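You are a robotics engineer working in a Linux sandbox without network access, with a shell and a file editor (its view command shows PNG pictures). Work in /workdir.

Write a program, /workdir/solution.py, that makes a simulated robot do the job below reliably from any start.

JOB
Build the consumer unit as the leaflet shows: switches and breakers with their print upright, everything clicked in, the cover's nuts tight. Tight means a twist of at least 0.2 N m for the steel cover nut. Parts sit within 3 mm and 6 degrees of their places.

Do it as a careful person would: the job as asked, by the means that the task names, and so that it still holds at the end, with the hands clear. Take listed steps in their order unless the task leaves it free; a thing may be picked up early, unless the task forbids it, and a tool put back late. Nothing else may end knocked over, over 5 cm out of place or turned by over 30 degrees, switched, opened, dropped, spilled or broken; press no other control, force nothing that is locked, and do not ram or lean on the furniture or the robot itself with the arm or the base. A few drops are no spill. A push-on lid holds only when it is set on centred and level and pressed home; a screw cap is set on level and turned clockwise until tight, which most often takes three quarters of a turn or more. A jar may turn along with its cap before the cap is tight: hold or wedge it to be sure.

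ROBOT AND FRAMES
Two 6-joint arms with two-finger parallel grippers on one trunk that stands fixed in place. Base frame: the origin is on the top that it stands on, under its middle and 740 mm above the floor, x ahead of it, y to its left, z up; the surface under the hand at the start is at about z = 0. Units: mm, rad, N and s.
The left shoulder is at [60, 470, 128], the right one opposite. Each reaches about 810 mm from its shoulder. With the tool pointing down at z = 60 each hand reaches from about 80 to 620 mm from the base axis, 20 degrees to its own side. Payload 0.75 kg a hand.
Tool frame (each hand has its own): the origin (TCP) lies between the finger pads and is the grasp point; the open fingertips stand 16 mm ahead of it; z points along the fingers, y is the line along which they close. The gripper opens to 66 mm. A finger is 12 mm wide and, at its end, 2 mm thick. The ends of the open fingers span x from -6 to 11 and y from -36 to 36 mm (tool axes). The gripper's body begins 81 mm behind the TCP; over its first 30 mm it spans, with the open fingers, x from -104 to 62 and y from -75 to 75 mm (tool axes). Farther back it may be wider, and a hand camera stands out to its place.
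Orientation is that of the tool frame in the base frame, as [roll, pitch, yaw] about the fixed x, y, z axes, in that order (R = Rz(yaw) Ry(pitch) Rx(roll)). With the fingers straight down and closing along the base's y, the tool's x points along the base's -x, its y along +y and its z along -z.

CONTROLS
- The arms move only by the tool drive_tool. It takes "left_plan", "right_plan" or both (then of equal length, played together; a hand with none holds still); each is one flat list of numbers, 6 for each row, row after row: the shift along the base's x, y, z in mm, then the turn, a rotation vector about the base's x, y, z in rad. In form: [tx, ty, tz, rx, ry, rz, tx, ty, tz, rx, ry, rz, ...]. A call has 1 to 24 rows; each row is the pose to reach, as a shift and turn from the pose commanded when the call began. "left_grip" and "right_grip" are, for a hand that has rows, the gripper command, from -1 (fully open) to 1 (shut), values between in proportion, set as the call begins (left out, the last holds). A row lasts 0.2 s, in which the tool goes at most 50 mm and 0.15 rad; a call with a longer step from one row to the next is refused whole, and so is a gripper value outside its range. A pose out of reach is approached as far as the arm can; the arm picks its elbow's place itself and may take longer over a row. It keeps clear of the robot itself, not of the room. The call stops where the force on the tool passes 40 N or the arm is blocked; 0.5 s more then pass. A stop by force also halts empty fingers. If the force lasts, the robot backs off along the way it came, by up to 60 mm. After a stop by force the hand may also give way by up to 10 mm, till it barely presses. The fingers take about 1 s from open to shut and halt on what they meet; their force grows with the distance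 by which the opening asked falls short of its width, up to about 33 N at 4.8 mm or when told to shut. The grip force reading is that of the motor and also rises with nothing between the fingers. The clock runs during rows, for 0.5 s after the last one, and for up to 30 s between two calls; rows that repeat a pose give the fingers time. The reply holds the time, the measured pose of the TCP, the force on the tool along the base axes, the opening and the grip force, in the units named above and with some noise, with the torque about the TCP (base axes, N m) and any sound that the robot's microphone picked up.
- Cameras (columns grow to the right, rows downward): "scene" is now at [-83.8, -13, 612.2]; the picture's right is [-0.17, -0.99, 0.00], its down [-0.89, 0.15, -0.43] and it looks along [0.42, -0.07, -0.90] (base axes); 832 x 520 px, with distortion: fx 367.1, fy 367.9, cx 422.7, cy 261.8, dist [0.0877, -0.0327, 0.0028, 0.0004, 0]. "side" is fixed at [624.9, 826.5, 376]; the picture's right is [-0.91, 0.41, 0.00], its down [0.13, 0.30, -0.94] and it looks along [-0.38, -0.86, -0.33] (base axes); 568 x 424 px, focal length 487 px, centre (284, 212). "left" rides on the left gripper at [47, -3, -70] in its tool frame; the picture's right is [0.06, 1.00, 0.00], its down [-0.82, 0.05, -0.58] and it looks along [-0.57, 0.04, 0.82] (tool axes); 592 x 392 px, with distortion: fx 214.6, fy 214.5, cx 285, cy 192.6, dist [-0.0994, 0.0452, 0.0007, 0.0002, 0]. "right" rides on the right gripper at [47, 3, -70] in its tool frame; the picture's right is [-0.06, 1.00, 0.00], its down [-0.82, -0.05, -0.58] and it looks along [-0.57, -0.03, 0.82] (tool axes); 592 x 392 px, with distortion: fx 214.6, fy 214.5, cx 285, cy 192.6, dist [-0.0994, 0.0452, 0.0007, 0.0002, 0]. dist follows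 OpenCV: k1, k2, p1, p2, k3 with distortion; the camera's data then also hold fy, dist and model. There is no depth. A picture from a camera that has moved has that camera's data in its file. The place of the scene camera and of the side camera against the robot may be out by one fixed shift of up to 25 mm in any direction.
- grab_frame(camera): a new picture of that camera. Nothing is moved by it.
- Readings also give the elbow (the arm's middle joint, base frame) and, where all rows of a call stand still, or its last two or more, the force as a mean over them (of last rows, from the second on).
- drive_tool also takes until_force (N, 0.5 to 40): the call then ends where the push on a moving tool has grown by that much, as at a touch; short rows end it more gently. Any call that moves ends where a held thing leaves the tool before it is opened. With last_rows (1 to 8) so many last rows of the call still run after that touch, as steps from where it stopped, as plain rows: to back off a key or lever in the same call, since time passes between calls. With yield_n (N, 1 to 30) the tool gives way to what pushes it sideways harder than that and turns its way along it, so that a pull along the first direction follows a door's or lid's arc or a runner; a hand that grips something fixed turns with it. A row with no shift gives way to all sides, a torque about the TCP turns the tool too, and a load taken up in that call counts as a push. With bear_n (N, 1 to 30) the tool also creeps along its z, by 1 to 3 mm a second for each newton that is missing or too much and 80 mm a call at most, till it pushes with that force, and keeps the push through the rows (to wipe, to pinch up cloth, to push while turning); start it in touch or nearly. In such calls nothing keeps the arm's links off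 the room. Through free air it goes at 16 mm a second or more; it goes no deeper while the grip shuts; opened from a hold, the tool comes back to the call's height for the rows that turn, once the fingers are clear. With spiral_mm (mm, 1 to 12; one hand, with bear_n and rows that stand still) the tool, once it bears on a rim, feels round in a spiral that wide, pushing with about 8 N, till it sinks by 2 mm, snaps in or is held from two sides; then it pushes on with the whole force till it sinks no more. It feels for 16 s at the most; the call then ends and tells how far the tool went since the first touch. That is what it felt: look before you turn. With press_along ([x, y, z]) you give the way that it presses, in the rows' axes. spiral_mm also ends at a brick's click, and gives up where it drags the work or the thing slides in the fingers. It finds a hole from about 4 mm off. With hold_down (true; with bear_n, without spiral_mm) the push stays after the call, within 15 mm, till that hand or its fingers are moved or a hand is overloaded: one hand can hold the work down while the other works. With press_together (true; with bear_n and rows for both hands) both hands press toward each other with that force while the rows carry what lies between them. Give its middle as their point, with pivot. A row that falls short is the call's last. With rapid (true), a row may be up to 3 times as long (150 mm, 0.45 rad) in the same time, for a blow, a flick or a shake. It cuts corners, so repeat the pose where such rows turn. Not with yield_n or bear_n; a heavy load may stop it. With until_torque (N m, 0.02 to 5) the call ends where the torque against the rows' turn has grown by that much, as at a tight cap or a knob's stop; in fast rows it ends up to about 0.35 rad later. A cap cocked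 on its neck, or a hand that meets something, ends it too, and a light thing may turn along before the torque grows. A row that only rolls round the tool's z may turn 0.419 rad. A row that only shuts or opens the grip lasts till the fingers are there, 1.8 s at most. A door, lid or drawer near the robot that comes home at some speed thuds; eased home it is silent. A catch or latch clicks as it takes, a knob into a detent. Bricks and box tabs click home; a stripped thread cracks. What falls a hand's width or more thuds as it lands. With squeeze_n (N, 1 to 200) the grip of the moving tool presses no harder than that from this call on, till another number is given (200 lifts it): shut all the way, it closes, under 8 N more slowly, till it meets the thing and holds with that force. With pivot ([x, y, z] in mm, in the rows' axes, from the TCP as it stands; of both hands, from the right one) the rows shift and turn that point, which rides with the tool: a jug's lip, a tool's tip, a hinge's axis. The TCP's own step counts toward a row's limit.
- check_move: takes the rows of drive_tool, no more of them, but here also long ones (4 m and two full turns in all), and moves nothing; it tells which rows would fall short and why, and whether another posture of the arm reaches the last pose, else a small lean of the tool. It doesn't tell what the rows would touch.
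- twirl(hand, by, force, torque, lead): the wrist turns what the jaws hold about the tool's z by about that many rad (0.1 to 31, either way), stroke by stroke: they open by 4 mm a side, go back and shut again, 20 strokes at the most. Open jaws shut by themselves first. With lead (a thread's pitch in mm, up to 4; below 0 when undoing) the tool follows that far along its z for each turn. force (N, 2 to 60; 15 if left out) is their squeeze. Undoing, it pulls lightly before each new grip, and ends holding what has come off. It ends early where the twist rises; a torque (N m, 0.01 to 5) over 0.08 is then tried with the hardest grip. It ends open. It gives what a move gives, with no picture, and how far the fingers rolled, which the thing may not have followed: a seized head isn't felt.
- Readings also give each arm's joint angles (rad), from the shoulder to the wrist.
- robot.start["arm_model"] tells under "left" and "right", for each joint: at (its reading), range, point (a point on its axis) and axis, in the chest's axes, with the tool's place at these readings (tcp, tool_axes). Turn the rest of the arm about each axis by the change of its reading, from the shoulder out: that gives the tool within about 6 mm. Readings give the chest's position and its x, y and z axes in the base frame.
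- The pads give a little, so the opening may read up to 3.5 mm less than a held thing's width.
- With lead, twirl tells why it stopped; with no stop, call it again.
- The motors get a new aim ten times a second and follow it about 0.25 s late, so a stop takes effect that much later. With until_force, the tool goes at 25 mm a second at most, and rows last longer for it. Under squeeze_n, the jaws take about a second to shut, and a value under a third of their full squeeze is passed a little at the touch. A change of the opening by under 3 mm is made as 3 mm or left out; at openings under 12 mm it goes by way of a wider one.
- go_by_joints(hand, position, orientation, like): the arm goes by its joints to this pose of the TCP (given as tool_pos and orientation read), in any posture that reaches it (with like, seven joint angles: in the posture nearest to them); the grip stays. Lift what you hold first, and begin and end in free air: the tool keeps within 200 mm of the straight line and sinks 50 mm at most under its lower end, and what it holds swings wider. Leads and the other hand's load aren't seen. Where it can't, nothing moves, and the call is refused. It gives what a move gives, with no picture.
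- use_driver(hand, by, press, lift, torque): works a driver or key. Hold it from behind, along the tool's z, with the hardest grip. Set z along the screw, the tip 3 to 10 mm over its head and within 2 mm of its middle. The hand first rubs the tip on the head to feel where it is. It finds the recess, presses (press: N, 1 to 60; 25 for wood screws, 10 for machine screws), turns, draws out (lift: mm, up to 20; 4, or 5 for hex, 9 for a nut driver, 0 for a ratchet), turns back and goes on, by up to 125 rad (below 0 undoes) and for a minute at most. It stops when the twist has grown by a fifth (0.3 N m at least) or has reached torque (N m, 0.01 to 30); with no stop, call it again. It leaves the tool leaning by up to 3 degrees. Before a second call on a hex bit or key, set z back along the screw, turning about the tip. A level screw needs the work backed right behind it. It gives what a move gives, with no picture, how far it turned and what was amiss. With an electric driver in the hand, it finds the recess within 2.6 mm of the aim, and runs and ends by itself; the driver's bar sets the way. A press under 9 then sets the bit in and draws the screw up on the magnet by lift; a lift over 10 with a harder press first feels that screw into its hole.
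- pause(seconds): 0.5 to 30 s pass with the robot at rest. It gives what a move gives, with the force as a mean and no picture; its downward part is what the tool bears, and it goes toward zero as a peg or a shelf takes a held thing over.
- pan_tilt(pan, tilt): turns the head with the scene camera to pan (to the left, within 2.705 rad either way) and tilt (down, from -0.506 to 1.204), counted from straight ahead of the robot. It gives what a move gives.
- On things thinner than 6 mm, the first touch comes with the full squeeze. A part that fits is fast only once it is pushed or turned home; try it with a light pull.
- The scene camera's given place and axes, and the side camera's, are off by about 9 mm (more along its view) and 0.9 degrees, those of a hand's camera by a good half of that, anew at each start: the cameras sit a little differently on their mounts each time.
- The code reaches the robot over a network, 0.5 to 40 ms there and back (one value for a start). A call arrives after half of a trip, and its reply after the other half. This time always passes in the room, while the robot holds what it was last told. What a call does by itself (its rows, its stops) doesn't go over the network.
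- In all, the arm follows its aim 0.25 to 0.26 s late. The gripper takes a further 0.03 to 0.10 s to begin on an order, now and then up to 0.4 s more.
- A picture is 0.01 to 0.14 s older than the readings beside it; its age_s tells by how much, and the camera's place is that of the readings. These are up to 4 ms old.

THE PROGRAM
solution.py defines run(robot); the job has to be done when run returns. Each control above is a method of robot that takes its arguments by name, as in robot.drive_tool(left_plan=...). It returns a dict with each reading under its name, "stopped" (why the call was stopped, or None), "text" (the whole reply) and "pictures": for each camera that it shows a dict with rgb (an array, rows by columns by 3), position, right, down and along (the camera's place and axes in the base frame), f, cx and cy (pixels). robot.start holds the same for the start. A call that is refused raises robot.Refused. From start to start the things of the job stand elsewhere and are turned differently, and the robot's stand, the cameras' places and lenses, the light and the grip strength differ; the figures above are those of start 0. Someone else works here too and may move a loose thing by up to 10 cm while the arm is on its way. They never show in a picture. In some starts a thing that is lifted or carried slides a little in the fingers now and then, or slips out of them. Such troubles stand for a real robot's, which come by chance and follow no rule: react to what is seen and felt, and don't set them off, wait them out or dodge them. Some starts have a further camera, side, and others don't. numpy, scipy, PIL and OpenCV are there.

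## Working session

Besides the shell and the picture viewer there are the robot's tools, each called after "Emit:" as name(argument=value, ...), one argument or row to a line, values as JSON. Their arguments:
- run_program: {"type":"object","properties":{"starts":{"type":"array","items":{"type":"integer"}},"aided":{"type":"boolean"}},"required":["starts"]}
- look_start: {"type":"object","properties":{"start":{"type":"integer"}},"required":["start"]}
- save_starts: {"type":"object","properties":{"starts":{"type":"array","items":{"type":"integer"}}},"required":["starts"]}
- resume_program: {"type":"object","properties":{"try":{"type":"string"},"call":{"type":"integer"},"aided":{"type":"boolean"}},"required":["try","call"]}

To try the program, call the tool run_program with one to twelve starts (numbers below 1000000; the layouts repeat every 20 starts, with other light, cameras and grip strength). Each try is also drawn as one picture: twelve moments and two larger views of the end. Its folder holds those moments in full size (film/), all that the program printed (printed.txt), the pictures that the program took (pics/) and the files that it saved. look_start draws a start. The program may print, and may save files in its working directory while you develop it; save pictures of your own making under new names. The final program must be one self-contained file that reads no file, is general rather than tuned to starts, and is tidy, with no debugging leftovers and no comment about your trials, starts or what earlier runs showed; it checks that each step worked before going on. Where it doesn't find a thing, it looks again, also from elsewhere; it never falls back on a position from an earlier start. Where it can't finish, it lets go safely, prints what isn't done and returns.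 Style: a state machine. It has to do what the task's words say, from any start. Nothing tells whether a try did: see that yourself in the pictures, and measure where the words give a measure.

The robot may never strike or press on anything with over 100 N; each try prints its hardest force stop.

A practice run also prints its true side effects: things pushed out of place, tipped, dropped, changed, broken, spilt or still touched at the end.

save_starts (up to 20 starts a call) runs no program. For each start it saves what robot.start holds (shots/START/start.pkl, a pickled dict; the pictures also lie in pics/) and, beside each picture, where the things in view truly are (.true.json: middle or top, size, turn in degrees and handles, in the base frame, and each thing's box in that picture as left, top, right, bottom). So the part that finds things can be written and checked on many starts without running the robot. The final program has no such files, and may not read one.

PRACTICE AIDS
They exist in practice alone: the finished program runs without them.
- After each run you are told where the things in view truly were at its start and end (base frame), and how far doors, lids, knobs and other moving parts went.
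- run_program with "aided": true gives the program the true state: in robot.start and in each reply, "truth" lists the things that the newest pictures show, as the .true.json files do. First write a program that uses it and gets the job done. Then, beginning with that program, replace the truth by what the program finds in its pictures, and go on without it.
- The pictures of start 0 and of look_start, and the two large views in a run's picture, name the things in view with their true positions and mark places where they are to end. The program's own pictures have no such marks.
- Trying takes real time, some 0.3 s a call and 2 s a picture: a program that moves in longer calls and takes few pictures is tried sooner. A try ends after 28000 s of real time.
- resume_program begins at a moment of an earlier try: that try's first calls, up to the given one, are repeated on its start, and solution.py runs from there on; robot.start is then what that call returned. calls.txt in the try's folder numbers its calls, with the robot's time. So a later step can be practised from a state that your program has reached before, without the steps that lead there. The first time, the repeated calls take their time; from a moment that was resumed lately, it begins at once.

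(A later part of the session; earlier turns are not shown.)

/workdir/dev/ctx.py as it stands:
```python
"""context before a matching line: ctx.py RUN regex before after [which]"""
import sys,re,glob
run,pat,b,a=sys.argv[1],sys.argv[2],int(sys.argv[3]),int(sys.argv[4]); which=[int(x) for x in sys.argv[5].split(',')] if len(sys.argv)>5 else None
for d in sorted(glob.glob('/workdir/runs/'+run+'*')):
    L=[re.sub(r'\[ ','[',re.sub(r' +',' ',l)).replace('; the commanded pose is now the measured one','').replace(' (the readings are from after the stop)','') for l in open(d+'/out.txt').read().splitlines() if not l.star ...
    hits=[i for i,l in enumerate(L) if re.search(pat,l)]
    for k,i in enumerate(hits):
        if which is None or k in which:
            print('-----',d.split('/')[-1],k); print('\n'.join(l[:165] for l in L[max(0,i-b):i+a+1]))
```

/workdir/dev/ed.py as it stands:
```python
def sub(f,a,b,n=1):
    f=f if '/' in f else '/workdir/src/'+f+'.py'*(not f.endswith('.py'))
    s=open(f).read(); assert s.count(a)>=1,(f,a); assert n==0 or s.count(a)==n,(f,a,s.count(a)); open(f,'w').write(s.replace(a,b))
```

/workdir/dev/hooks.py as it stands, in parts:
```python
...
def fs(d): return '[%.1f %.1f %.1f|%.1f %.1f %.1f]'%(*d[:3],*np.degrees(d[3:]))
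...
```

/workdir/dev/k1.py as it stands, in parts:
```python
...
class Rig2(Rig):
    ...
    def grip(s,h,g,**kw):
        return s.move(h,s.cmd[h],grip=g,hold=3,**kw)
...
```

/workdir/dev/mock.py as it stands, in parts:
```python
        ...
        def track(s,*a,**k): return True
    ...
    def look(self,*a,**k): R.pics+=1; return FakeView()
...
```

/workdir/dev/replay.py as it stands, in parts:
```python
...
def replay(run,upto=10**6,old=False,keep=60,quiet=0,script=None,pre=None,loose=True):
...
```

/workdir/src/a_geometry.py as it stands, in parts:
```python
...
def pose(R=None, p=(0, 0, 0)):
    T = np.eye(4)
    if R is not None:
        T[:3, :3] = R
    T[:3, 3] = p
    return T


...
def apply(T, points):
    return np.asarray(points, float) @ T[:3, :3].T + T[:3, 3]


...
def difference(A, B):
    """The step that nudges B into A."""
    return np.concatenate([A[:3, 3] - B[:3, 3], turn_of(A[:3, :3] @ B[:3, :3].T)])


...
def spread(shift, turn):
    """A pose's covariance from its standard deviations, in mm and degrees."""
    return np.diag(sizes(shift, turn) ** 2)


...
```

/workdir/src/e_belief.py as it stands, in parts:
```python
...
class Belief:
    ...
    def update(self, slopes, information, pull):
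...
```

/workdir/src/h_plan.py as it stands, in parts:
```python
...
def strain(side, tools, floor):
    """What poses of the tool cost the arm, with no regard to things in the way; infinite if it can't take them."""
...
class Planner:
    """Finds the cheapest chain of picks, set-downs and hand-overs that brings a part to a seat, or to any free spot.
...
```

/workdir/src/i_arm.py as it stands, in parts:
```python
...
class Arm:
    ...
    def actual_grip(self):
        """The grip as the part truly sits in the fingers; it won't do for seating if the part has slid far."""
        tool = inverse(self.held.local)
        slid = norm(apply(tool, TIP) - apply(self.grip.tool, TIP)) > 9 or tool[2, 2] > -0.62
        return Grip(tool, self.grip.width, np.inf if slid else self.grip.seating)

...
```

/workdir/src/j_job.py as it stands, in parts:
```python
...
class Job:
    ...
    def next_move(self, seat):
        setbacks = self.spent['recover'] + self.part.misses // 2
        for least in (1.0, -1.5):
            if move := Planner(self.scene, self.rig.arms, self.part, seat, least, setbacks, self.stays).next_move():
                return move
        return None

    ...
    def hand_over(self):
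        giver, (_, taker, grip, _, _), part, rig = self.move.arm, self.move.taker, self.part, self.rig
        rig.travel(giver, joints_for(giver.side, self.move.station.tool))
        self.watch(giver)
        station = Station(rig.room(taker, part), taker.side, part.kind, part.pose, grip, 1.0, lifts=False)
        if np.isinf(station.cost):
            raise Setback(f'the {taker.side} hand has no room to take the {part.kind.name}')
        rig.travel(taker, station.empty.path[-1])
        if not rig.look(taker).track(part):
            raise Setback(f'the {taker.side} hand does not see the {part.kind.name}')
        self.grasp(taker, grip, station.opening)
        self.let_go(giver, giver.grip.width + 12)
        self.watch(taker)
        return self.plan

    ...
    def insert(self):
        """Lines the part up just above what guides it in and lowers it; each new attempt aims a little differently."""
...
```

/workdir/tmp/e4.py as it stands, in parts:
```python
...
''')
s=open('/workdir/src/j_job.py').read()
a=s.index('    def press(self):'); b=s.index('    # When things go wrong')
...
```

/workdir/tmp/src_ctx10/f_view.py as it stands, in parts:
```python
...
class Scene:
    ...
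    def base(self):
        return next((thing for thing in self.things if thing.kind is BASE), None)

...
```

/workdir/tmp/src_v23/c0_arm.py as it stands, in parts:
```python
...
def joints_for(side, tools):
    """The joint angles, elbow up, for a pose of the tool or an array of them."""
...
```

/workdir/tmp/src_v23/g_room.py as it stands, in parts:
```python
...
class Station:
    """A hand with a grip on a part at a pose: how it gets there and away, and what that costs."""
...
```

```bash
cd /workdir; python3 - <<'E'
import sys; sys.path.insert(0,'dev')
from ed import sub
sub('src/j_job.py','if not rig.look(taker).track(part):','if not rig.look(taker).track(part, spread(4, 8)):',1)
E
python3 dev/ctx.py 023_start102 'base is not where' 22 50 0
```

```text
----- 023_start102 0
 align [1.2 -0.6 -1.0|1.0 -0.6 -0.1] -> [-0.3 0.1 -0.6|1.2 -0.3 -0.1] 1 nudges
 lower [-2.7 -1.7 3.5|0.0 0.3 0.2] read [1.7 5.1 5.8]
 lower [-2.8 -1.7 22.5|0.3 0.6 0.1] read [-7.4 -9.6 1.9]
 track #922 cover m0.88 c0.98 n255 [0.7 1.8 1.7|1.7 -0.7 -0.2] err[10.2 3.3 1.7] tilt 2/1
 track #922 base m0.88 c0.88 n115 [0.4 -0.4 -0.0|-0.2 -0.1 -0.2] err[10.3 3.2 4.3] tilt 0/0
 is_in False [-2.3 0.3 21.7|2.2 0.1 0.2] TRUE in base [-2.0 -1.0 36.0] tilt 1 yaw -91.0 base [409.0, -53.0, 52.0] -91.0
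== lift #922 t1361 cover
== insert #923 t1365 cover
 track #924 cover m0.89 c0.97 n310 [-0.1 -0.4 -0.5|-0.4 0.1 0.0] err[11.1 4.0 0.7] tilt 1/0
 track #924 base m0.77 c0.70 n91 [-1.0 2.5 -0.3|0.7 0.0 -0.2] err[11.4 4.1 4.3] tilt 0/0
 align [-1.0 -2.7 11.0|0.6 -0.0 0.4] -> [-0.1 -0.1 -1.3|1.3 0.0 0.0] 2 nudges
 track #927 cover m0.89 c0.97 n284 [0.1 -0.2 -0.1|-0.2 -0.1 0.1] err[10.8 3.9 1.7] tilt 1/1
 track #927 base m0.86 c0.90 n112 [0.8 -0.9 -0.1|-0.2 -0.0 0.1] err[11.1 3.6 4.3] tilt 0/0
 align [-0.8 0.4 -1.3|1.3 -0.0 0.1] -> [0.1 -0.2 -1.4|1.3 -0.1 0.1] 6 nudges
 lower [-2.9 -1.8 4.2|0.2 0.6 0.2] read [-2.5 -2.3 3.6]
 track #937 cover m0.92 c0.97 n265 [0.1 0.7 0.4|0.7 -0.1 -0.2] err[10.8 3.9 1.7] tilt 1/0
 track #937 base m0.87 c0.92 n108 [-0.1 -0.4 0.1|-0.1 -0.0 -0.0] err[11.0 3.7 4.3] tilt 0/0
 is_in False [-3.3 -1.5 21.5|1.0 0.5 0.1] TRUE in base [-3.0 -2.1 36.0] tilt 0 yaw -91.0 base [409.0, -53.0, 52.0] -91.0
== lift #937 t1378 cover
== insert #938 t1381 cover
 track #939 cover m0.91 c0.96 n312 [0.1 -0.5 -0.4|-0.4 -0.1 0.1] err[11.0 4.0 1.6] tilt 0/1
 LOST #939 base m0.59 c0.77 n71 [0.0 0.0 0.0|0.0 0.0 0.0] err[11.0 3.7 4.3] tilt 0/0
Setback: the base is not where it was
== recover #939 t1381 cover
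 shut 11.5
== survey #941 t1386 
 track #942 base m0.90 c0.93 n96 [0.7 -0.7 0.1|-0.0 -0.0 0.3] err[10.4 3.1 4.3] tilt 0/0
 -> seat right grip z [-0.0 -0.0 -1.0] w 12 tilt 1 at [368.0 -46.7 97.0] tight 7.8 q [53.0 36.0 61.0 1.0 83.0 -36.0]
== seat #942 t1386 cover
 track #944 cover m0.88 c0.98 n307 [-0.1 -0.2 -0.2|-0.2 0.0 0.0] err[10.4 4.3 2.0] tilt 1/1
 track #944 base m0.86 c0.69 n82 [-0.5 1.6 -0.6|0.5 -0.1 0.0] err[10.5 3.3 4.3] tilt 0/0
== insert #945 t1391 cover
 track #946 cover m0.89 c0.96 n283 [0.1 -0.2 -0.0|-0.2 -0.1 0.1] err[10.4 3.5 2.8] tilt 1/1
 track #946 base m0.81 c0.78 n111 [0.9 0.3 0.2|0.2 -0.1 -0.0] err[10.4 3.1 4.3] tilt 0/0
 align [1.0 -2.1 1.6|-0.6 -0.2 -0.0] -> [0.1 0.0 -0.9|-0.3 -0.3 0.1] 1 nudges
 lower [0.0 -0.4 -2.3|-0.2 -0.1 0.1] read [9.0 11.7 -2.0]
 lower [-1.0 0.3 4.7|0.3 0.3 0.1] read [2.6 2.8 9.1]
 track #954 cover m0.86 c0.97 n213 [0.0 -0.1 -0.1|-0.1 -0.0 0.1] err[10.1 3.7 2.1] tilt 0/0
 track #954 base m0.83 c0.94 n110 [0.7 -0.5 -0.0|-0.2 -0.2 -0.1] err[10.4 3.0 4.3] tilt 0/0
 is_in True [-2.4 1.2 2.1|0.3 0.5 0.3] TRUE in base [-1.0 1.0 16.0] tilt 0 yaw -91.0 base [409.0, -53.0, 52.0] -91.0
== press #954 t1402 cover
 bear 20 read [3.7 3.1 18.1] |19| moved [0.0 -0.4 0.3] 
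 bear 2 read [7.0 8.7 6.4] |13| moved [-0.1 0.3 -0.4] 
== release #956 t1404 cover
== check #958 t1407 cover
 track #959 base m0.91 c0.83 n113 [-0.6 -0.8 0.3|-0.2 0.1 0.0] err[10.1 3.4 4.3] tilt 0/0
 track #959 cover m0.93 c1.00 n368 [-2.1 1.5 1.0|0.1 0.5 0.2] err[10.6 4.2 1.0] tilt 0/0
 BUILT cover [-2.0 1.5 1.0|0.1 0.5 0.2] TRUE in base [-1.0 1.0 16.0] tilt 0 yaw -91.0 base [409.0, -53.0, 52.0] -91.0
== survey #959 t1407 
== inspect #960 t1407 nut
 adopt #963 nut m1.00 c0.68 n99 [241.4 23.0 16.6] 
 -> pick left grip z [0.0 0.0 -1.0] w 26 tilt 0 at [241.5 23.0 33.1] tight 8.1 q [-68.0 31.0 82.0 -0.0 66.0 1.0]
== pick #963 t1412 nut
 track #966 nut m0.95 c0.87 n93 [-0.4 1.5 2.2|-0.0 -0.3 0.6] 
 track #969 nut m0.94 c0.91 n142 [0.9 0.0 1.1|0.1 -0.2 -0.3] 
 align [-1.5 1.0 0.2|-0.1 -0.4 -0.5] -> [-1.5 1.0 0.2|-0.1 -0.4 -0.5] 0 nudges
 track #971 nut m0.93 c0.93 n146 [0.0 0.1 -0.1|-0.1 0.3 0.2] 
 align [-0.2 0.8 -3.2|0.0 0.0 0.2] -> [-0.3 -0.4 -0.9|0.4 0.1 0.0] 2 nudges
 shut 24.6
 track #976 nut m0.94 c0.91 n107 [-2.3 -0.3 -3.6|0.0 -0.3 -0.6] 
 -> seat left grip z [-0.0 -0.0 -1.0] w 26 tilt 0 at [419.0 74.2 103.5] tight 7.9 q [-48.0 39.0 56.0 -0.0 85.0 12.0]
== seat #976 t1432 nut
 track #978 nut m0.95 c0.98 n106 [-0.1 0.0 -0.3|0.3 -0.0 -0.3] 
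 track #978 base m0.92 c0.99 n138 [-0.1 1.7 0.6|0.1 -0.7 0.2] err[10.0 4.2 4.2] tilt 0/0
== insert #979 t1437 nut
 track #980 nut m0.92 c0.98 n106 [0.1 0.2 0.2|0.6 -0.1 -0.3] 
 track #980 base m0.92 c0.98 n129 [0.3 0.1 -0.3|0.4 -0.2 0.1] err[9.7 4.3 4.2] tilt 0/0
 align [1.6 -0.6 1.9|1.0 -0.9 -0.4] -> [-0.1 0.1 -1.0|1.3 -0.8 -0.5] 1 nudges
 lower [-0.9 0.7 -0.3|0.1 0.3 -0.2] read [7.6 -9.6 1.8]
 lower [-2.2 0.2 8.2|-0.1 1.1 -0.1] read [-6.4 6.6 6.3]
 track #988 nut m0.95 c0.99 n106 [0.8 0.2 0.5|0.9 -2.6 -0.1] 
 track #988 base m0.91 c0.98 n108 [0.2 0.6 -0.1|0.1 -0.0 0.2] err[9.7 4.2 4.2] tilt 0/0
 is_in True [1.1 0.2 6.4|-1.6 0.9 -0.0] 
```

```bash
cd /workdir; for r in runs/023_*; do echo $r $(grep -h '^== .* cover' $r/out.txt | awk '{print $2}' | grep -v plan | tr '\n' ' '); done; grep -h -A400 '^== inspect.*trip' runs/023_start102/out.txt | grep -E '^==|->|Setb|BUILT|adopt|flipped' | grep -v -E 'align|plan|choose' | cut -c1-170 | awk '{print} /BUILT trip/{exit}'
```

```text
runs/023_start100 inspect pick seat insert press release check
runs/023_start101 inspect pick seat insert press release check
runs/023_start102 inspect pick seat insert lift insert lift insert recover seat insert press release check
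runs/023_start103 inspect pick seat insert press release check
runs/023_start104 inspect pick seat insert press release check
runs/023_start105 inspect pick seat insert press release check
runs/023_start106 inspect pick seat insert press release check
runs/023_start107 inspect pick seat insert lift insert press release check
runs/023_start108 inspect pick seat insert press release check
runs/023_start109 inspect pick seat insert press release check
runs/023_start110 inspect pick seat recover seat insert press release check
runs/023_start111 inspect pick seat insert lift insert press release check
== inspect  #274 t417 trip switch
   adopt #276 trip switch m0.86 c0.96 n156 [569.8 238.0  26.7] err[ 3.8  7.0 -0.3] tilt 90/90
== inspect  #276 t421 trip switch
   adopt #278 trip switch m0.88 c0.86 n173 [569.0 237.5  26.6] err[ 3.0  6.5 -0.4] tilt 90/90
   -> seat right grip z [ 0.5  0.0 -0.9] w 12 tilt 30 at [478.3   0.6  38.5] tight 4.7 q [ 41.0  49.0  54.0  26.0  59.0 -58.0]
== inspect  #278 t424 main switch
   adopt #280 main switch m0.95 c0.94 n233 [467.7 386.6  27.2] err[2.7 6.6 1.2] tilt 83/82
   -> pick left grip z [-0.9  0.0 -0.5] w 44.8 tilt 23 at [454.4 367.4  45.2] tight 2.1 q [ -25.0   15.0  111.0   29.0   51.0 -103.0]
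== pick  #280 t430 main switch
   -> set_down left grip z [-0.9 -0.0 -0.5] w 44.8 tilt 60 at [164.6 209.3  63.0] tight 10.0 q [-32.0  -3.0 155.0 -87.0  57.0 -32.0]
== set_down  #291 t444 main switch
   -> pick left grip z [ 0.3  0.0 -1.0] w 44.8 tilt 15 at [159.9 187.5  67.1] tight 30.0 q [-76.0   6.0 117.0   8.0  71.0  28.0]
== pick  #298 t460 main switch
   -> seat left grip z [ 0.3 -0.0 -1.0] w 44.8 tilt 15 at [423.1  38.6  95.5] tight 30.0 q [ -46.0   37.0   61.0  -11.0   72.0 -132.0]
== seat  #311 t481 main switch
== insert  #315 t492 main switch
== press  #326 t501 main switch
== release  #328 t504 main switch
== check  #330 t507 main switch
   BUILT main switch [0.7 -0.3 -1.5|1.6 -0.9 -0.2] TRUE in base [-81.0   0.6  19.0] tilt 0 yaw -91.0 base [409.0, -54.0, 52.0] -91.0
== survey  #331 t507 
== inspect  #332 t507 trip switch
   adopt #336 trip switch m0.87 c0.92 n180 [570.5 237.8  26.7] err[ 4.5  6.8 -0.3] tilt 90/90
== inspect  #336 t516 trip switch
   adopt #338 trip switch m0.83 c0.82 n149 [569.6 237.8  26.7] err[ 3.6  6.8 -0.3] tilt 90/90
== inspect  #338 t519 trip switch
   adopt #340 trip switch m0.87 c0.91 n179 [570.5 237.8  26.7] err[ 4.5  6.8 -0.3] tilt 90/90
   -> pick left grip z [-1.0  0.0  0.0] w 44 tilt 0 at [554.3 272.8  42.7] tight 17.7 q [ -22.0   41.0   63.0    0.0   76.0 -114.0]
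== pick  #340 t523 trip switch
   -> set_down left grip z [-1.0 -0.0 -0.0] w 44 tilt 1 at [194.9 -56.7  33.9] tight 17.5 q [-76.0  45.0  58.0   0.0  78.0 -81.0]
== set_down  #352 t542 trip switch
   -> pick right grip z [-0.7  0.0 -0.7] w 44.8 tilt 45 at [ 164.5 -107.0   27.3] tight 9.9 q [ 62.0   6.0 141.0 105.0  24.0  48.0]
== pick  #359 t556 trip switch
   -> set_down right grip z [-0.7 -0.0 -0.7] w 44.8 tilt 44 at [ 151.0 -178.3   69.2] tight 30.0 q [ 98.0   8.0 125.0 -44.0  71.0 135.0]
== set_down  #374 t586 trip switch
   -> pick right grip z [-0.3  0.0 -1.0] w 44.8 tilt 15 at [ 153.7 -178.3   67.1] tight 30.0 q [ 82.0  -0.0 125.0 -18.0  58.0 -76.0]
== pick  #382 t602 trip switch
   -> set_down right grip z [-0.2 -0.0 -1.0] w 44.8 tilt 13 at [ 155.3 -179.1   69.0] tight 30.0 q [ 80.0  -1.0 125.0 -15.0  58.0 -80.0]
== set_down  #395 t621 trip switch
   -> pick right grip z [-0.3  0.0 -1.0] w 44.8 tilt 15 at [ 153.6 -178.0   67.1] tight 30.0 q [ 82.0  -0.0 125.0 -17.0  58.0 -77.0]
== pick  #403 t632 trip switch
   -> set_down right grip z [-0.2  0.0 -1.0] w 44.8 tilt 13 at [ 154.5 -178.8   67.6] tight 30.0 q [ 80.0  -1.0 124.0 -15.0  58.0 -79.0]
== set_down  #414 t643 trip switch
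   -> pick right grip z [-0.3  0.0 -1.0] w 44.8 tilt 15 at [ 154.7 -177.4   67.1] tight 30.0 q [ 81.0  -0.0 124.0 -17.0  58.0 -77.0]
== pick  #422 t655 trip switch
   -> set_down right grip z [-0.2  0.0 -1.0] w 44.8 tilt 12 at [ 154.2 -178.8   67.9] tight 30.0 q [ 80.0  -1.0 124.0 -15.0  58.0 -80.0]
== set_down  #433 t666 trip switch
   -> pick right grip z [-0.3  0.0 -1.0] w 44.8 tilt 15 at [ 151.9 -178.1   67.2] tight 30.0 q [ 82.0  -1.0 125.0 -17.0  58.0 -77.0]
== pick  #440 t676 trip switch
   -> seat right grip z [-0.3  0.0 -1.0] w 44.8 tilt 16 at [421.6 -10.5  94.5] tight 15.0 q [ 48.0  41.0  54.0  10.0  73.0 137.0]
== seat  #451 t688 trip switch
== insert  #455 t702 trip switch
== press  #462 t708 trip switch
== release  #465 t711 trip switch
== check  #467 t714 trip switch
   BUILT trip switch [-0.3 0.4 -1.6|0.6 0.9 0.0] TRUE in base [-45.0   0.2  19.0] tilt 0 yaw -91.0 base [409.0, -54.0, 52.0] -91.0
```

```bash
cd /workdir; cat dev/replay.py; cat dev/x_part.py; cat src/c0_arm.py
```

```text
"""offline replay of a dev run: ns=replay(run, upto=call) runs the present src on the recorded replies"""
import os,sys,pickle,re,glob,traceback
os.environ['OMP_NUM_THREADS']=os.environ['OPENBLAS_NUM_THREADS']='1'
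sys.path.insert(0,'/workdir/dev')
import mk,devrun,cv2,numpy as np
class Done(BaseException): pass
class Tape:
    class Refused(Exception): pass
    def __init__(s,run,upto,loose):
        s.run=run; s.R=mk.replies(run); s.i=0; s.n=0; s.upto=upto; s.start=s.R[0][2]; s.loose=loose
        s.files=sorted((f for f in glob.glob(f'/workdir/runs/{run}/pics/*.png') if '/000_' not in f),key=lambda f:int(os.path.basename(f).split('_')[0]))
    def __getattr__(s,name):
        def call(**a):
            if s.i+1>=len(s.R) or s.n>=s.upto: raise Done()
            n,b,r=s.R[s.i+1]
            if s.loose and name!='grab_frame':
                if n=='grab_frame': return dict(s.last,text='')
            while s.loose and name=='grab_frame' and n!=name:
                s.i+=1; s.n+='refused' not in r
                if 'refused' not in r:
                    s.last=r
                    for arm in s.arms(): arm.read(r)
                if s.i+1>=len(s.R): raise Done()
                n,b,r=s.R[s.i+1]
            if n!=name or a.get('camera')!=b.get('camera'): print('DIVERGED at',s.n+1,name,a.get('camera'),'vs',n,b.get('camera')); raise Done()
            s.i+=1
            if 'refused' in r: raise s.Refused(r['refused'])
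            s.n+=1; s.last=r if 't' in r else getattr(s,'last',None)
            s.lastfile=s.files[0] if s.files else None
            r=dict(r,pictures={c:dict(p,rgb=cv2.imread(s.files.pop(0))[...,::-1].copy()) for c,p in r['pictures'].items()})
            return r
        return call
def replay(run,upto=10**6,old=False,keep=60,quiet=0,script=None,pre=None,loose=True):
    d=f'/workdir/runs/{run}'; ns={'START':int(re.search(r'start(\d+)',run).group(1))}; os.chdir('/workdir/tmp')
    if old: exec(compile(open(d+'/src.py').read(),d+'/src.py','exec'),ns)
    else: mk.load_src(ns)
    tape=Tape(run,upto,loose); ns['ROBOT']=rec=devrun.Rec(tape,None)
    class Count:
        def __get__(s,o,t): return tape.n
        def __set__(s,o,v): pass
    rec.__class__=type('R',(devrun.Rec,),{'n':Count()})
    if pre: pre(ns)
    exec(open(d+'/dev_hooks.py' if old else '/workdir/dev/hooks.py').read(),ns); ns['KEEP']=keep
    init=ns['Job'].__init__
    def grab(self,*a): init(self,*a); ns['JOB']=self
    ns['Job'].__init__=grab; tape.arms=lambda: ns['JOB'].rig.arms
    f=script or [f for f in glob.glob(d+'/dev_x*.py')][0]; exec(compile(open(f).read(),f,'exec'),ns)
    import builtins
    ns['print']=lambda *a,**k: builtins.print(*a,**k) if tape.n>=quiet else None
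    try: ns['experiment'](rec)
    except Done: pass
    os.chdir('/workdir'); return ns
def draw(ns,sights,size=(520,380),cols=3,pad=20,gamma=None):
    from mont import montage
    ims=[];L=[]
    for s in sights:
        pic=s.picture; f=s.fit
        a=pic.project(ns['apply'](f.pose,f.shape.hull)); lo=np.clip(a.min(0)-pad,0,(pic.width-30,pic.height-30)); hi=np.clip(a.max(0)+pad,lo+30,(pic.width,pic.height))
        sc=min(size[0]/(hi-lo)[0],size[1]/(hi-lo)[1],6)
        import copy; q=copy.copy(pic)
        if gamma: q.rgb=(np.clip(pic.rgb,0,255)/255)**gamma*255
        ims.append(mk.overlay(q,[f],sc,(*lo,*hi))[:size[1],:size[0]]); L.append('%s %s m%.2f'%(getattr(s,'n',''),s.kind.name[:6],f.match))
    montage(ims,cols=cols,labels=L,out='/workdir/tmp/a.png')
"""runs chosen steps first and stops after them; a step that is given up is skipped"""
import json
PLAN=json.load(open('/workdir/dev/plan.json'))
class Stop(BaseException): pass
def experiment(robot):
    job=Job(robot); scene=job.scene; which=PLAN.get(str(START),list(range(17)))
    scene.steps=[STEPS[i] for i in which]+[s for i,s in enumerate(STEPS) if i not in which]; left=17-len(which)
    def on_state(job,name):
        if name!='finish' and (len(scene.steps)<=left or robot.t>PLAN['cap']): raise Stop()
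    globals()['ON_STATE']=on_state; give_up=job.give_up
    def skip():
        job.finish=lambda: None; give_up(); del job.finish
        print('SKIP',job.wanted.name); scene.steps.pop(0); job.spent.clear(); job.seating=False
        return job.survey if scene.steps and scene.base else job.finish
    skip.__name__='give_up'; job.give_up=skip
    try: job.run()
    except Stop: job.finish()


# ---------------------------------------------------------------- the arms' kinematics

SHOULDERS = {'left': np.array([60.0, 470.0, 128.3]), 'right': np.array([60.0, -470.0, 128.3])}
UPPER_ARM, FOREARM, HAND = np.array([60.0, 0.0, 300.0]), 300.0, 199.7
TOOL_AXES = np.array([[0.0, 0, 1], [0, 1, 0], [-1, 0, 0]])
# The joint angles used here: inside the joints' ranges, and away from a straight elbow or wrist.
LOWEST = np.array([-2.0, -1.6, 0.52, -2.9, 0.3, -2.92])
HIGHEST = np.array([2.0, 1.15, 2.95, 2.9, 2.1, 2.92])


def turns(angles, axis):
    """Rotation matrices about the x, y or z axis for an array of angles."""
    R = np.zeros(np.shape(angles) + (3, 3))
    i, j = (axis + 1) % 3, (axis + 2) % 3
    R[..., axis, axis], R[..., i, i], R[..., j, i] = 1, np.cos(angles), np.sin(angles)
    R[..., j, j], R[..., i, j] = R[..., i, i], -R[..., j, i]
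    return R


class Posture:
    """Where an arm's joints and tool are at the joint angles q, or at an array of them."""

    def __init__(self, side, q):
        q = np.moveaxis(np.asarray(q, float), -1, 0)
        upper = turns(q[0], 2) @ turns(q[1], 1)
        fore = upper @ turns(q[2] - pi / 2, 1)
        hand = fore @ turns(q[3], 0) @ turns(q[4], 1)
        self.shoulder = SHOULDERS[side] + 0 * upper[..., 0]
        self.elbow = self.shoulder + upper @ UPPER_ARM
        self.wrist = self.elbow + fore[..., 0] * FOREARM
        self.upper_arm, self.forearm = upper, fore
        self.axes = [UP, upper[..., 1], upper[..., 1], fore[..., 0], hand[..., 1], hand[..., 0]]
        self.tool = np.zeros(q.shape[1:] + (4, 4))
        self.tool[..., :3, :3] = hand @ turns(q[5], 0) @ TOOL_AXES
        self.tool[..., :3, 3], self.tool[..., 3, 3] = self.wrist + hand[..., 0] * HAND, 1

    def jacobian(self, point):
        """How a point that rides on the tool shifts and turns with each joint."""
        pivots = np.array([self.shoulder, self.shoulder, self.elbow, self.wrist, self.wrist, self.wrist])
        return np.hstack([np.cross(self.axes, point - pivots), self.axes]).T

    def loads(self):
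        """The torques, in N m, that the arm's own weight puts on its joints."""
        links = ((2, 8, (self.shoulder + self.elbow) / 2), (4, 8, (self.elbow + self.wrist) / 2),
                 (6, 6, self.wrist + 70 * self.tool[:3, 2] - 8 * self.tool[:3, 0]))
        return sum(-weight * self.jacobian(middle)[2] * (np.arange(6) < joints) for joints, weight, middle in links) / 1000


def joints_for(side, tools):
    """The joint angles, elbow up, for a pose of the tool or an array of them."""
    wrist = tools[..., :3, 3] - HAND * tools[..., :3, 2] - SHOULDERS[side]
    reach, upper = norm(wrist, axis=-1), norm(UPPER_ARM)
    waist = np.arctan2(wrist[..., 1], wrist[..., 0])
    rise = np.arcsin(wrist[..., 2] / reach) + np.arccos(np.clip(
        (upper ** 2 + reach ** 2 - FOREARM ** 2) / (2 * upper * reach), -1, 1))
    pitch = np.arccos(np.clip((reach ** 2 - upper ** 2 - FOREARM ** 2) / (2 * upper * FOREARM), -1, 1)) - rise
    shoulder = math.atan2(UPPER_ARM[2], UPPER_ARM[0]) - rise
    rest = turns(-pitch, 1) @ turns(-waist, 2) @ tools[..., :3, :3] @ TOOL_AXES.T
    return np.stack([waist, shoulder, pitch - shoulder + pi / 2, np.arctan2(rest[..., 1, 0], -rest[..., 2, 0]),
                     np.arccos(np.clip(rest[..., 0, 0], -1, 1)), np.arctan2(rest[..., 0, 1], rest[..., 0, 2])], -1)


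def leeway(q):
    """How far joint angles are from the ends of their ranges, and the hand from the forearm; below zero outside."""
    folded = HIGHEST[4] + 0.45 * np.minimum(np.cos(q[..., 5]), 0) - q[..., 4]
    return np.minimum(np.minimum(q - LOWEST, HIGHEST - q).min(-1), folded)


def pointing(facing, lean=0.0):
    """A tool that points down, its camera looking along a heading, its fingers leaning that way."""
    return rot_z(facing) @ rot_y(-lean) @ np.diag([-1.0, 1.0, -1.0])
```

```bash
cd /workdir; export OMP_NUM_THREADS=1 OPENBLAS_NUM_THREADS=1; cat > tmp/p1.py <<'E'
import sys; sys.path.insert(0,'/workdir/dev')
from replay import *
ns=replay('023_start102',upto=395,old=True,keep=2,quiet=10**6); globals().update({k:v for k,v in ns.items() if k[0]!='_' and k!='print'})
job=JOB; arm=job.holder; part=job.part
P=Planner(job.scene,job.rig.arms,part,job.scene.steps[0][1],1.0,0); m=P.next_move(); print(m.action)
g=arm.actual_grip(); print(g.seating,arm.grip.seating,fs(difference(g.tool,arm.grip.tool)),apply(g.tool,TIP),apply(arm.grip.tool,TIP))
at=job.scene.base.pose@job.scene.steps[0][1]
for gg in (g,arm.grip):
    s=Station(P.room,arm.side,part.kind,at,gg,-1); print(s.cost,s.empty.tightest,s.laden.tightest,s.empty.stretch,s.laden.stretch,strain(arm.side,(at@gg.tool)[None],9),np.degrees(joints_for(arm.side,at@gg.tool)))
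E
timeout 580 python3 tmp/p1.py
```

```text
Traceback (most recent call last):
  File "/workdir/tmp/p1.py", line 5, in <module>
    P=Planner(job.scene,job.rig.arms,part,job.scene.steps[0][1],1.0,0); m=P.next_move(); print(m.action)
TypeError: Planner.__init__() missing 1 required positional argument: 'stays'
```

```bash
cd /workdir; export OMP_NUM_THREADS=1 OPENBLAS_NUM_THREADS=1; sed -i 's/1.0,0); m=/1.0,0,False); m=/' tmp/p1.py; time timeout 580 python3 tmp/p1.py
```

```text
set_down
0.308641975308642 0.308641975308642 [-1.8 0.1 1.9|-0.1 -2.4 0.0] [-1.2  0.1 53.9] [ 0.0  0.0 52.3]
inf 14.416718509434691 -inf 0.0 0.0 [1.4] [ 49.1  44.4  47.2   8.4  79.1 138.8]
0.44839720649143544 15.540490535965464 13.824139976809855 0.0 0.011209930162285886 [1.2] [ 48.4  42.1  52.2  10.3  74.7 137.3]
real	0m53.162s
user	0m52.940s
sys	0m0.208s
```

```bash
cd /workdir; python3 - <<'E'
import sys; sys.path.insert(0,'dev')
from ed import sub
sub('src/j_job.py',"setbacks = self.spent['recover'] + self.part.misses // 2","setbacks = self.spent['recover'] + self.part.misses // 2 + self.spent['set_down'] // 4",1)
E
awk '{print} /BUILT grommet/{n++; if(n==2) exit}' runs/023_start104/out.txt | grep -v -E '^== (plan|choose)|align|cpu|adopt #4 ' | sed 's/  */ /g; s/\[ /[/g' | cut -c1-150 | tail -n +8
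```

```text
== inspect #9 t24 grommet
 adopt #12 grommet m0.97 c0.93 n58 [195.6 225.8 19.5] err[5.6 0.8 -0.5] tilt 0/0
 -> pick left grip z [0.0 0.0 -1.0] w 28 tilt 0 at [197.1 223.7 36.0] tight 10.9 q [-61.0 -1.0 132.0 0.0 50.0 -5.0]
== pick #12 t31 grommet
 track #14 grommet m0.95 c0.94 n58 [0.1 0.0 -0.0|-0.1 0.3 0.1] err[6.1 0.4 -0.5] tilt 0/0
 track #17 grommet m0.93 c0.95 n79 [0.1 0.0 -0.0|-0.3 0.3 -0.9] err[6.5 0.2 -0.5] tilt 0/0
 track #19 grommet m0.94 c0.95 n91 [-0.1 -0.0 0.1|-0.1 0.1 -0.6] err[6.6 0.1 -0.5] tilt 0/0
 shut 26.5
 track #23 grommet m0.97 c0.96 n72 [-0.1 0.2 -0.3|0.5 2.0 -0.2] err[6.8 0.1 -0.9] tilt 2/1
 -> seat left grip z [0.0 -0.0 -1.0] w 28 tilt 2 at [321.3 160.5 40.5] tight 6.6 q [-50.0 17.0 105.0 0.0 56.0 -19.0]
== seat #23 t44 grommet
 track #25 grommet m0.94 c0.97 n71 [0.0 0.0 -0.1|0.0 -0.0 -0.3] err[6.8 -0.2 -0.1] tilt 0/2
 track #25 base m0.96 c0.95 n436 [1.2 0.5 0.3|0.5 -0.0 0.1] err[6.1 0.3 -0.4] tilt 0/0
== insert #26 t50 grommet
 track #27 grommet m0.95 c0.99 n63 [-0.1 -0.0 -0.0|-0.1 0.4 0.0] err[7.3 0.7 -0.3] tilt 0/3
 track #27 base m0.96 c0.96 n449 [-0.4 1.1 0.1|-0.1 0.2 0.1] err[7.1 0.2 -0.4] tilt 0/0
 lower [0.8 -0.5 3.2|-0.0 -0.1 -0.1] read [-0.9 -0.2 10.1]
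 track #32 grommet m0.95 c0.99 n71 [-0.1 0.1 0.1|0.1 0.3 -0.1] err[7.5 0.3 -1.2] tilt 0/3
 track #32 base m0.95 c0.96 n433 [0.0 0.2 -0.0|0.1 0.1 0.0] err[7.3 0.0 -0.4] tilt 0/0
 is_in True [0.7 0.2 0.7|-0.2 0.1 -0.0] TRUE in base [-107.1 -51.9 6.5] tilt 3 yaw 60.0 base [363.0, 52.0, 52.0] -91.0
== press #32 t55 grommet
 !! #33 drive_tool ['heard: snap']
 bear 20 read [3.1 -2.4 19.0] |19| moved [0.2 0.6 -1.0] 
 bear 2 read [0.8 -0.7 5.0] |5| moved [-0.1 -0.1 -0.1] 
== release #34 t57 grommet
== check #36 t61 grommet
 track #37 base m0.95 c0.98 n472 [0.2 -0.4 0.0|-0.1 0.0 0.0] err[7.1 -0.1 -0.4] tilt 0/0
 track #37 grommet m0.93 c0.99 n45 [0.2 -0.3 -1.1|-0.2 1.1 0.0] err[7.3 0.4 -2.0] tilt 1/0
 BUILT grommet [0.3 0.0 -1.0|-1.1 0.3 0.0] TRUE in base [-107.1 -51.9 5.5] tilt 0 yaw 60.0 base [363.0, 52.0, 52.0] -91.0
== survey #37 t61 
== inspect #38 t61 grommet
 adopt #41 grommet m0.94 c0.82 n52 [136.1 165.0 14.2] err[-0.9 -0.0 0.2] tilt 89/90
 -> pick left grip z [-0.6 0.0 -0.8] w 28 tilt 49 at [146.7 166.8 25.5] tight 1.8 q [-50.0 22.0 117.0 -42.0 76.0 145.0]
== pick #41 t73 grommet
 track #43 grommet m0.89 c0.78 n42 [5.7 0.3 -2.0|-0.6 -0.9 0.0] err[2.7 -1.4 0.3] tilt 89/90
 track #46 grommet m0.91 c0.74 n73 [-0.1 -0.2 2.1|-0.7 -0.2 -0.1] err[3.8 -1.2 0.2] tilt 89/90
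 track #48 grommet m0.81 c0.74 n65 [-0.0 0.0 0.1|0.2 -0.1 -0.1] err[3.8 -1.2 0.2] tilt 89/90
 shut 26.2
 track #52 grommet m0.76 c0.72 n51 [-1.3 0.1 0.6|-0.0 3.9 0.4] err[4.1 -1.1 0.9] tilt 85/90
 -> set_down left grip z [-0.6 0.0 -0.8] w 28 tilt 36 at [212.2 187.5 30.4] tight 6.9 q [-79.0 18.0 114.0 31.0 72.0 40.0]
== set_down #52 t89 grommet
 track #54 grommet m0.88 c0.94 n61 [0.1 -0.1 -0.2|-0.1 0.3 -0.1] err[6.6 0.5 -3.3] tilt 0/175
 lower [0.3 0.5 0.5|0.2 -0.2 -0.0] read [-0.2 -1.3 3.1]
 track #60 grommet m0.86 c0.97 n59 [1.6 -0.2 -2.5|0.0 0.6 0.3] err[6.4 1.2 -0.6] tilt 0/180
 -> pick left grip z [-0.2 0.0 -1.0] w 28 tilt 10 at [217.4 189.4 35.0] tight 9.8 q [-65.0 9.0 118.0 9.0 60.0 41.0]
== pick #60 t103 grommet
 track #62 grommet m0.93 c0.94 n54 [0.1 0.1 -0.1|0.0 -0.1 -0.3] err[6.4 1.2 -0.6] tilt 0/180
 track #65 grommet m0.89 c0.94 n68 [-0.2 0.1 -0.3|0.1 -0.4 0.1] err[6.4 1.4 -0.6] tilt 0/180
 track #67 grommet m0.88 c0.94 n77 [0.1 0.2 -0.2|0.1 0.0 0.0] err[6.4 1.5 -0.6] tilt 0/180
 shut 26.2
 track #71 grommet m0.86 c0.90 n54 [0.4 0.2 -0.4|1.3 -0.8 0.4] err[6.5 1.4 -0.7] tilt 2/179
 -> seat left grip z [-0.2 -0.0 -1.0] w 28 tilt 12 at [311.1 -52.0 39.5] tight 5.7 q [-67.0 45.0 57.0 8.0 70.0 142.0]
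== seat #71 t117 grommet
 track #73 grommet m0.84 c0.91 n49 [0.1 0.1 -0.1|0.5 -0.1 0.7] err[6.0 2.4 -3.0] tilt 1/178
 track #73 base m0.94 c0.97 n484 [-1.5 0.6 -0.2|-0.7 0.5 0.1] err[6.9 0.4 -0.3] tilt 0/0
 flipped grommet m0.81 620 -> grommet m0.89 637
== insert #74 t124 grommet
 track #75 grommet m0.81 c0.88 n54 [-0.1 0.1 -0.1|0.8 1.4 0.4] err[5.9 0.8 -3.0] tilt 2/178
 track #75 base m0.94 c0.97 n529 [-0.2 -0.5 0.2|-0.0 -0.0 0.1] err[6.8 0.5 -0.3] tilt 0/0
 track #78 grommet m0.76 c0.87 n47 [0.2 0.0 -0.1|0.0 -1.0 0.3] err[6.1 0.9 -3.2] tilt 0/178
 track #78 base m0.93 c0.96 n514 [0.0 0.0 -0.0|-0.1 -0.0 -0.1] err[6.9 0.5 -0.3] tilt 0/0
 lower [-0.6 -0.7 2.7|-0.1 0.0 0.2] read [-1.4 4.7 2.4]
 LOST #81 grommet m0.61 c0.88 n29 [0.0 0.0 0.0|0.0 0.0 0.0] err[5.0 0.6 -2.8] tilt 0/177
 LOST #81 grommet m0.52 c0.87 n32 [0.0 0.0 0.0|0.0 0.0 0.0] err[5.0 0.6 -2.8] tilt 0/177
 track #81 base m0.95 c0.95 n531 [0.0 -0.4 -0.1|-0.0 -0.0 0.0] err[6.7 0.4 -0.3] tilt 0/0
Setback: the grommet is not made out in the fingers
== recover #81 t130 grommet
 shut 26.2
== survey #83 t134 
 -> seat left grip z [-0.2 -0.0 -1.0] w 28 tilt 11 at [311.9 -53.0 39.9] tight 5.8 q [-67.0 46.0 55.0 9.0 72.0 144.0]
== seat #84 t134 grommet
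 track #86 grommet m0.84 c0.91 n48 [-0.0 0.0 0.1|-0.1 -0.4 0.2] err[5.6 1.6 -2.8] tilt 1/178
 track #86 base m0.94 c0.97 n491 [-0.2 0.4 0.1|-0.0 0.1 -0.0] err[6.8 0.4 -0.3] tilt 0/0
== insert #87 t144 grommet
 track #88 grommet m0.79 c0.88 n54 [-0.3 0.6 0.0|3.8 1.8 0.8] err[5.7 1.4 -2.4] tilt 4/177
 track #88 base m0.94 c0.98 n497 [-0.2 -0.1 0.1|-0.1 0.0 0.0] err[6.8 0.4 -0.3] tilt 0/0
 track #91 grommet m0.77 c0.88 n51 [0.0 -0.0 -0.0|-0.0 -0.3 0.6] err[6.2 1.7 -3.2] tilt 2/176
 track #91 base m0.94 c0.97 n469 [0.1 0.2 -0.3|-0.1 -0.1 -0.1] err[6.9 0.4 -0.3] tilt 0/0
 lower [-1.4 -1.5 3.5|0.1 0.3 -0.0] read [1.2 -2.8 8.2]
 track #94 grommet m0.76 c0.87 n50 [0.3 0.0 0.1|-0.0 -1.2 0.3] err[6.3 1.5 -2.9] tilt 1/174
 track #94 base m0.93 c0.97 n488 [-0.1 -0.2 0.2|0.0 0.0 0.0] err[6.8 0.4 -0.3] tilt 0/0
 is_in True [-1.2 1.0 0.9|-0.8 0.4 0.0] TRUE in base [107.9 -50.1 8.5] tilt 174 yaw -115.0 base [363.0, 52.0, 52.0] -91.0
== press #94 t151 grommet
 bear 20 read [-1.1 2.3 16.7] |17| moved [0.1 0.4 -0.3] 
 bear 31 read [7.2 -17.2 31.9] |37| moved [-0.4 0.3 -0.3] 
 bear 34 read [0.9 -2.1 29.4] |29| moved [-0.0 0.1 0.0] 
 !! #98 drive_tool stopped in row 3 (left hand): the force on the tool passed its limit at 40 N (the readings are from after the stop); the commanded 
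 bear 50 read [-1.6 3.9 -0.6] |4| moved [-0.2 -0.3 -1.0] stopped in row 3 (left hand): the force on the tool passed its limit at 40 N (the readings ar
 moor [0.0 0.2 0.1|0.0 -0.0 -0.1] [-1.7 1.5 -0.8] 
 bear 2 read [4.8 -11.0 6.6] |14| moved [0.3 -0.3 0.0] 
== release #100 t158 grommet
== check #102 t162 grommet
 track #103 base m0.93 c0.96 n489 [0.1 -0.0 0.0|-0.1 0.1 0.0] err[6.9 0.3 -0.3] tilt 0/0
 track #103 grommet m0.92 c0.92 n56 [1.0 -0.7 -0.3|2.2 -4.7 2.0] err[5.7 1.1 -3.2] tilt 5/176
Setback: the grommet is not home
== recover #103 t162 grommet
== survey #103 t162 
 track #106 base m0.95 c0.95 n472 [-0.0 -0.2 0.1|-0.1 0.0 -0.0] err[6.8 0.3 -0.3] tilt 0/0
== inspect #106 t170 grommet
 flipped grommet m0.88 1273 -> grommet m0.92 1571
 adopt #108 grommet m0.92 c0.99 n43 [318.3 -53.4 23.2] err[7.3 1.6 -3.8] tilt 175/176
 track #108 base m0.94 c0.96 n450 [0.5 0.3 -0.5|0.1 -0.2 -0.2] err[6.8 0.4 -0.3] tilt 0/0
 track #108 busbar m0.96 c0.85 n182 [0.5 -0.1 -0.6|-0.5 0.0 0.2] err[6.1 1.0 -0.0] tilt 0/0
== inspect #108 t178 grommet
 adopt #112 grommet m0.92 c0.91 n41 [322.4 -56.0 27.3] err[11.4 -1.0 0.3] tilt 176/176
 track #112 base m0.86 c0.97 n321 [3.1 8.6 -0.4|0.2 -0.2 -0.4] err[8.1 -0.5 -0.3] tilt 0/0
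 track #112 busbar m0.92 c0.83 n334 [0.9 5.4 1.2|-0.4 0.1 -0.1] err[5.5 0.8 0.1] tilt 1/0
 -> pick left grip z [-0.6 0.0 0.8] w 28 tilt 43 at [308.1 -54.4 33.6] tight 2.4 q [-78.0 47.0 64.0 47.0 68.0 84.0]
== pick #112 t189 grommet
 track #115 base m0.97 c0.97 n487 [-0.8 -1.7 -0.4|-0.2 -0.1 0.1] err[7.5 0.1 -0.5] tilt 0/0
 track #115 grommet m0.91 c0.99 n44 [1.8 -0.3 -0.1|-0.3 0.0 2.0] err[7.7 1.3 -0.6] tilt 176/176
 track #118 grommet m0.90 c0.98 n63 [0.6 0.3 -0.0|0.8 -0.9 0.1] err[7.7 1.3 -0.5] tilt 176/176
 track #120 grommet m0.91 c0.97 n71 [0.2 -0.0 -0.2|0.3 -0.8 -0.6] err[7.7 1.3 -0.5] tilt 175/176
 shut 26.5
 is_in False [-0.6 0.5 23.5|-173.8 -21.8 0.0] TRUE in base [107.9 -49.1 8.5] tilt 177 yaw -116.0 base [363.0, 52.0, 52.0] -91.0
 track #125 grommet m0.89 c0.92 n53 [0.2 0.3 -0.7|1.4 -2.7 -1.0] err[7.3 1.2 -0.4] tilt 174/177
 -> set_down left grip z [-0.6 0.0 0.8] w 28 tilt 53 at [197.2 155.7 34.1] tight 8.9 q [-87.0 5.0 148.0 105.0 40.0 -145.0]
== set_down #125 t212 grommet
 track #128 grommet m0.89 c0.83 n55 [0.1 0.2 -0.4|0.6 -0.2 -0.5] err[6.7 0.8 1.1] tilt 90/86
 lower [2.8 1.6 1.6|-0.0 0.4 -0.2] read [-0.7 1.0 6.5]
 track #135 grommet m0.98 c0.92 n46 [-0.1 6.4 2.3|0.2 -0.0 -0.1] err[9.6 2.4 0.1] tilt 90/90
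 -> pick left grip z [-0.8 0.0 -0.6] w 28 tilt 40 at [214.8 136.0 32.2] tight 5.8 q [-58.0 36.0 84.0 -14.0 98.0 -19.0]
== pick #135 t237 grommet
 track #138 grommet m0.97 c0.91 n53 [-0.8 1.5 -2.1|-3.1 0.3 -0.0] err[7.7 2.0 0.1] tilt 90/90
 track #141 grommet m0.87 c0.94 n67 [-0.5 -0.2 0.4|-0.8 0.4 -0.1] err[7.6 2.0 0.1] tilt 90/90
 track #143 grommet m0.87 c0.94 n70 [-0.0 -0.1 0.3|-0.3 0.2 -0.2] err[7.6 2.0 0.1] tilt 90/90
 shut 26.2
 track #147 grommet m0.94 c0.92 n56 [-1.5 -0.1 -0.1|-0.1 0.7 0.6] err[7.7 2.0 -0.9] tilt 89/90
 -> set_down left grip z [-0.8 0.0 -0.7] w 28 tilt 49 at [194.7 150.0 32.1] tight 6.8 q [-93.0 15.0 127.0 61.0 60.0 -136.0]
== set_down #147 t256 grommet
 track #149 grommet m0.93 c0.89 n55 [0.5 -0.0 -0.0|-0.4 -0.4 0.2] err[8.4 1.9 0.8] tilt 0/2
 lower [-0.7 0.3 2.2|-0.0 0.2 0.3] read [-1.6 0.2 7.5]
 track #155 grommet m0.96 c0.93 n46 [0.4 0.0 -0.5|-0.1 -0.1 -1.2] err[8.5 2.7 -0.5] tilt 0/0
 -> pick left grip z [-0.2 0.0 -1.0] w 28 tilt 10 at [207.1 154.6 35.1] tight 9.9 q [-61.0 6.0 123.0 -10.0 45.0 -125.0]
== pick #155 t273 grommet
 track #157 grommet m0.97 c0.95 n58 [-1.6 1.4 0.7|-0.0 0.1 -1.1] err[7.8 2.0 -0.5] tilt 0/0
 track #160 grommet m0.92 c0.96 n73 [0.4 -0.2 -0.2|-0.2 0.2 0.3] err[7.8 2.1 -0.5] tilt 0/0
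 track #162 grommet m0.93 c0.96 n82 [0.2 0.0 0.1|-0.1 0.2 -0.1] err[7.8 2.2 -0.5] tilt 0/0
 shut 26.5
 track #166 grommet m0.89 c0.95 n68 [-0.5 -0.1 -0.6|-0.4 1.6 0.4] err[7.9 2.1 -0.6] tilt 2/1
 -> seat left grip z [-0.1 0.0 -1.0] w 28 tilt 8 at [318.6 -47.8 39.8] tight 4.0 q [-62.0 47.0 53.0 -5.0 73.0 -150.0]
== seat #166 t288 grommet
 track #168 grommet m0.86 c0.95 n58 [0.0 0.1 0.1|0.2 -0.1 -0.0] err[8.0 1.6 -1.5] tilt 0/2
 track #168 base m0.94 c0.96 n371 [0.4 -1.2 0.6|-0.1 0.3 0.2] err[8.6 1.9 -0.4] tilt 0/0
== insert #169 t295 grommet
 track #170 grommet m0.88 c0.87 n60 [-0.0 -0.0 -0.1|-0.1 0.1 0.1] err[8.3 2.9 -1.2] tilt 0/2
 track #170 base m0.93 c0.94 n260 [-0.2 -0.1 0.1|-0.1 -0.1 -0.0] err[8.6 1.9 -0.4] tilt 0/0
 lower [-0.3 -0.9 5.9|-0.3 0.3 -0.1] read [1.9 -2.6 9.5]
 track #176 grommet m0.88 c0.86 n60 [0.1 -0.0 -0.1|-0.2 -0.3 -0.0] err[8.2 3.3 -2.6] tilt 0/1
 track #176 base m0.91 c0.96 n237 [-0.1 0.2 -0.1|0.0 -0.0 0.0] err[8.7 2.0 -0.4] tilt 0/0
 is_in True [1.3 0.8 3.4|0.4 -0.0 -0.0] TRUE in base [110.9 -50.1 10.5] tilt 1 yaw 164.0 base [363.0, 52.0, 52.0] -91.0
== press #176 t301 grommet
 !! #177 drive_tool ['heard: snap']
 bear 20 read [-1.7 3.5 15.7] |16| moved [-0.8 2.2 -5.0] 
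 bear 2 read [1.2 -0.9 4.3] |5| moved [-0.1 -0.1 -0.0] 
== release #178 t304 grommet
== check #180 t307 grommet
 track #181 base m0.92 c0.96 n409 [0.1 -0.2 0.3|-0.1 0.1 0.0] err[8.6 1.7 -0.4] tilt 0/0
 track #181 grommet m0.95 c0.99 n49 [-0.5 -0.4 -1.1|-1.0 1.5 -0.6] err[8.5 2.1 -2.1] tilt 2/0
 BUILT grommet [0.5 0.3 -1.1|1.0 -1.5 -0.7] TRUE in base [108.9 -51.1 5.5] tilt 0 yaw 164.0 base [363.0, 52.0, 52.0] -91.0
```

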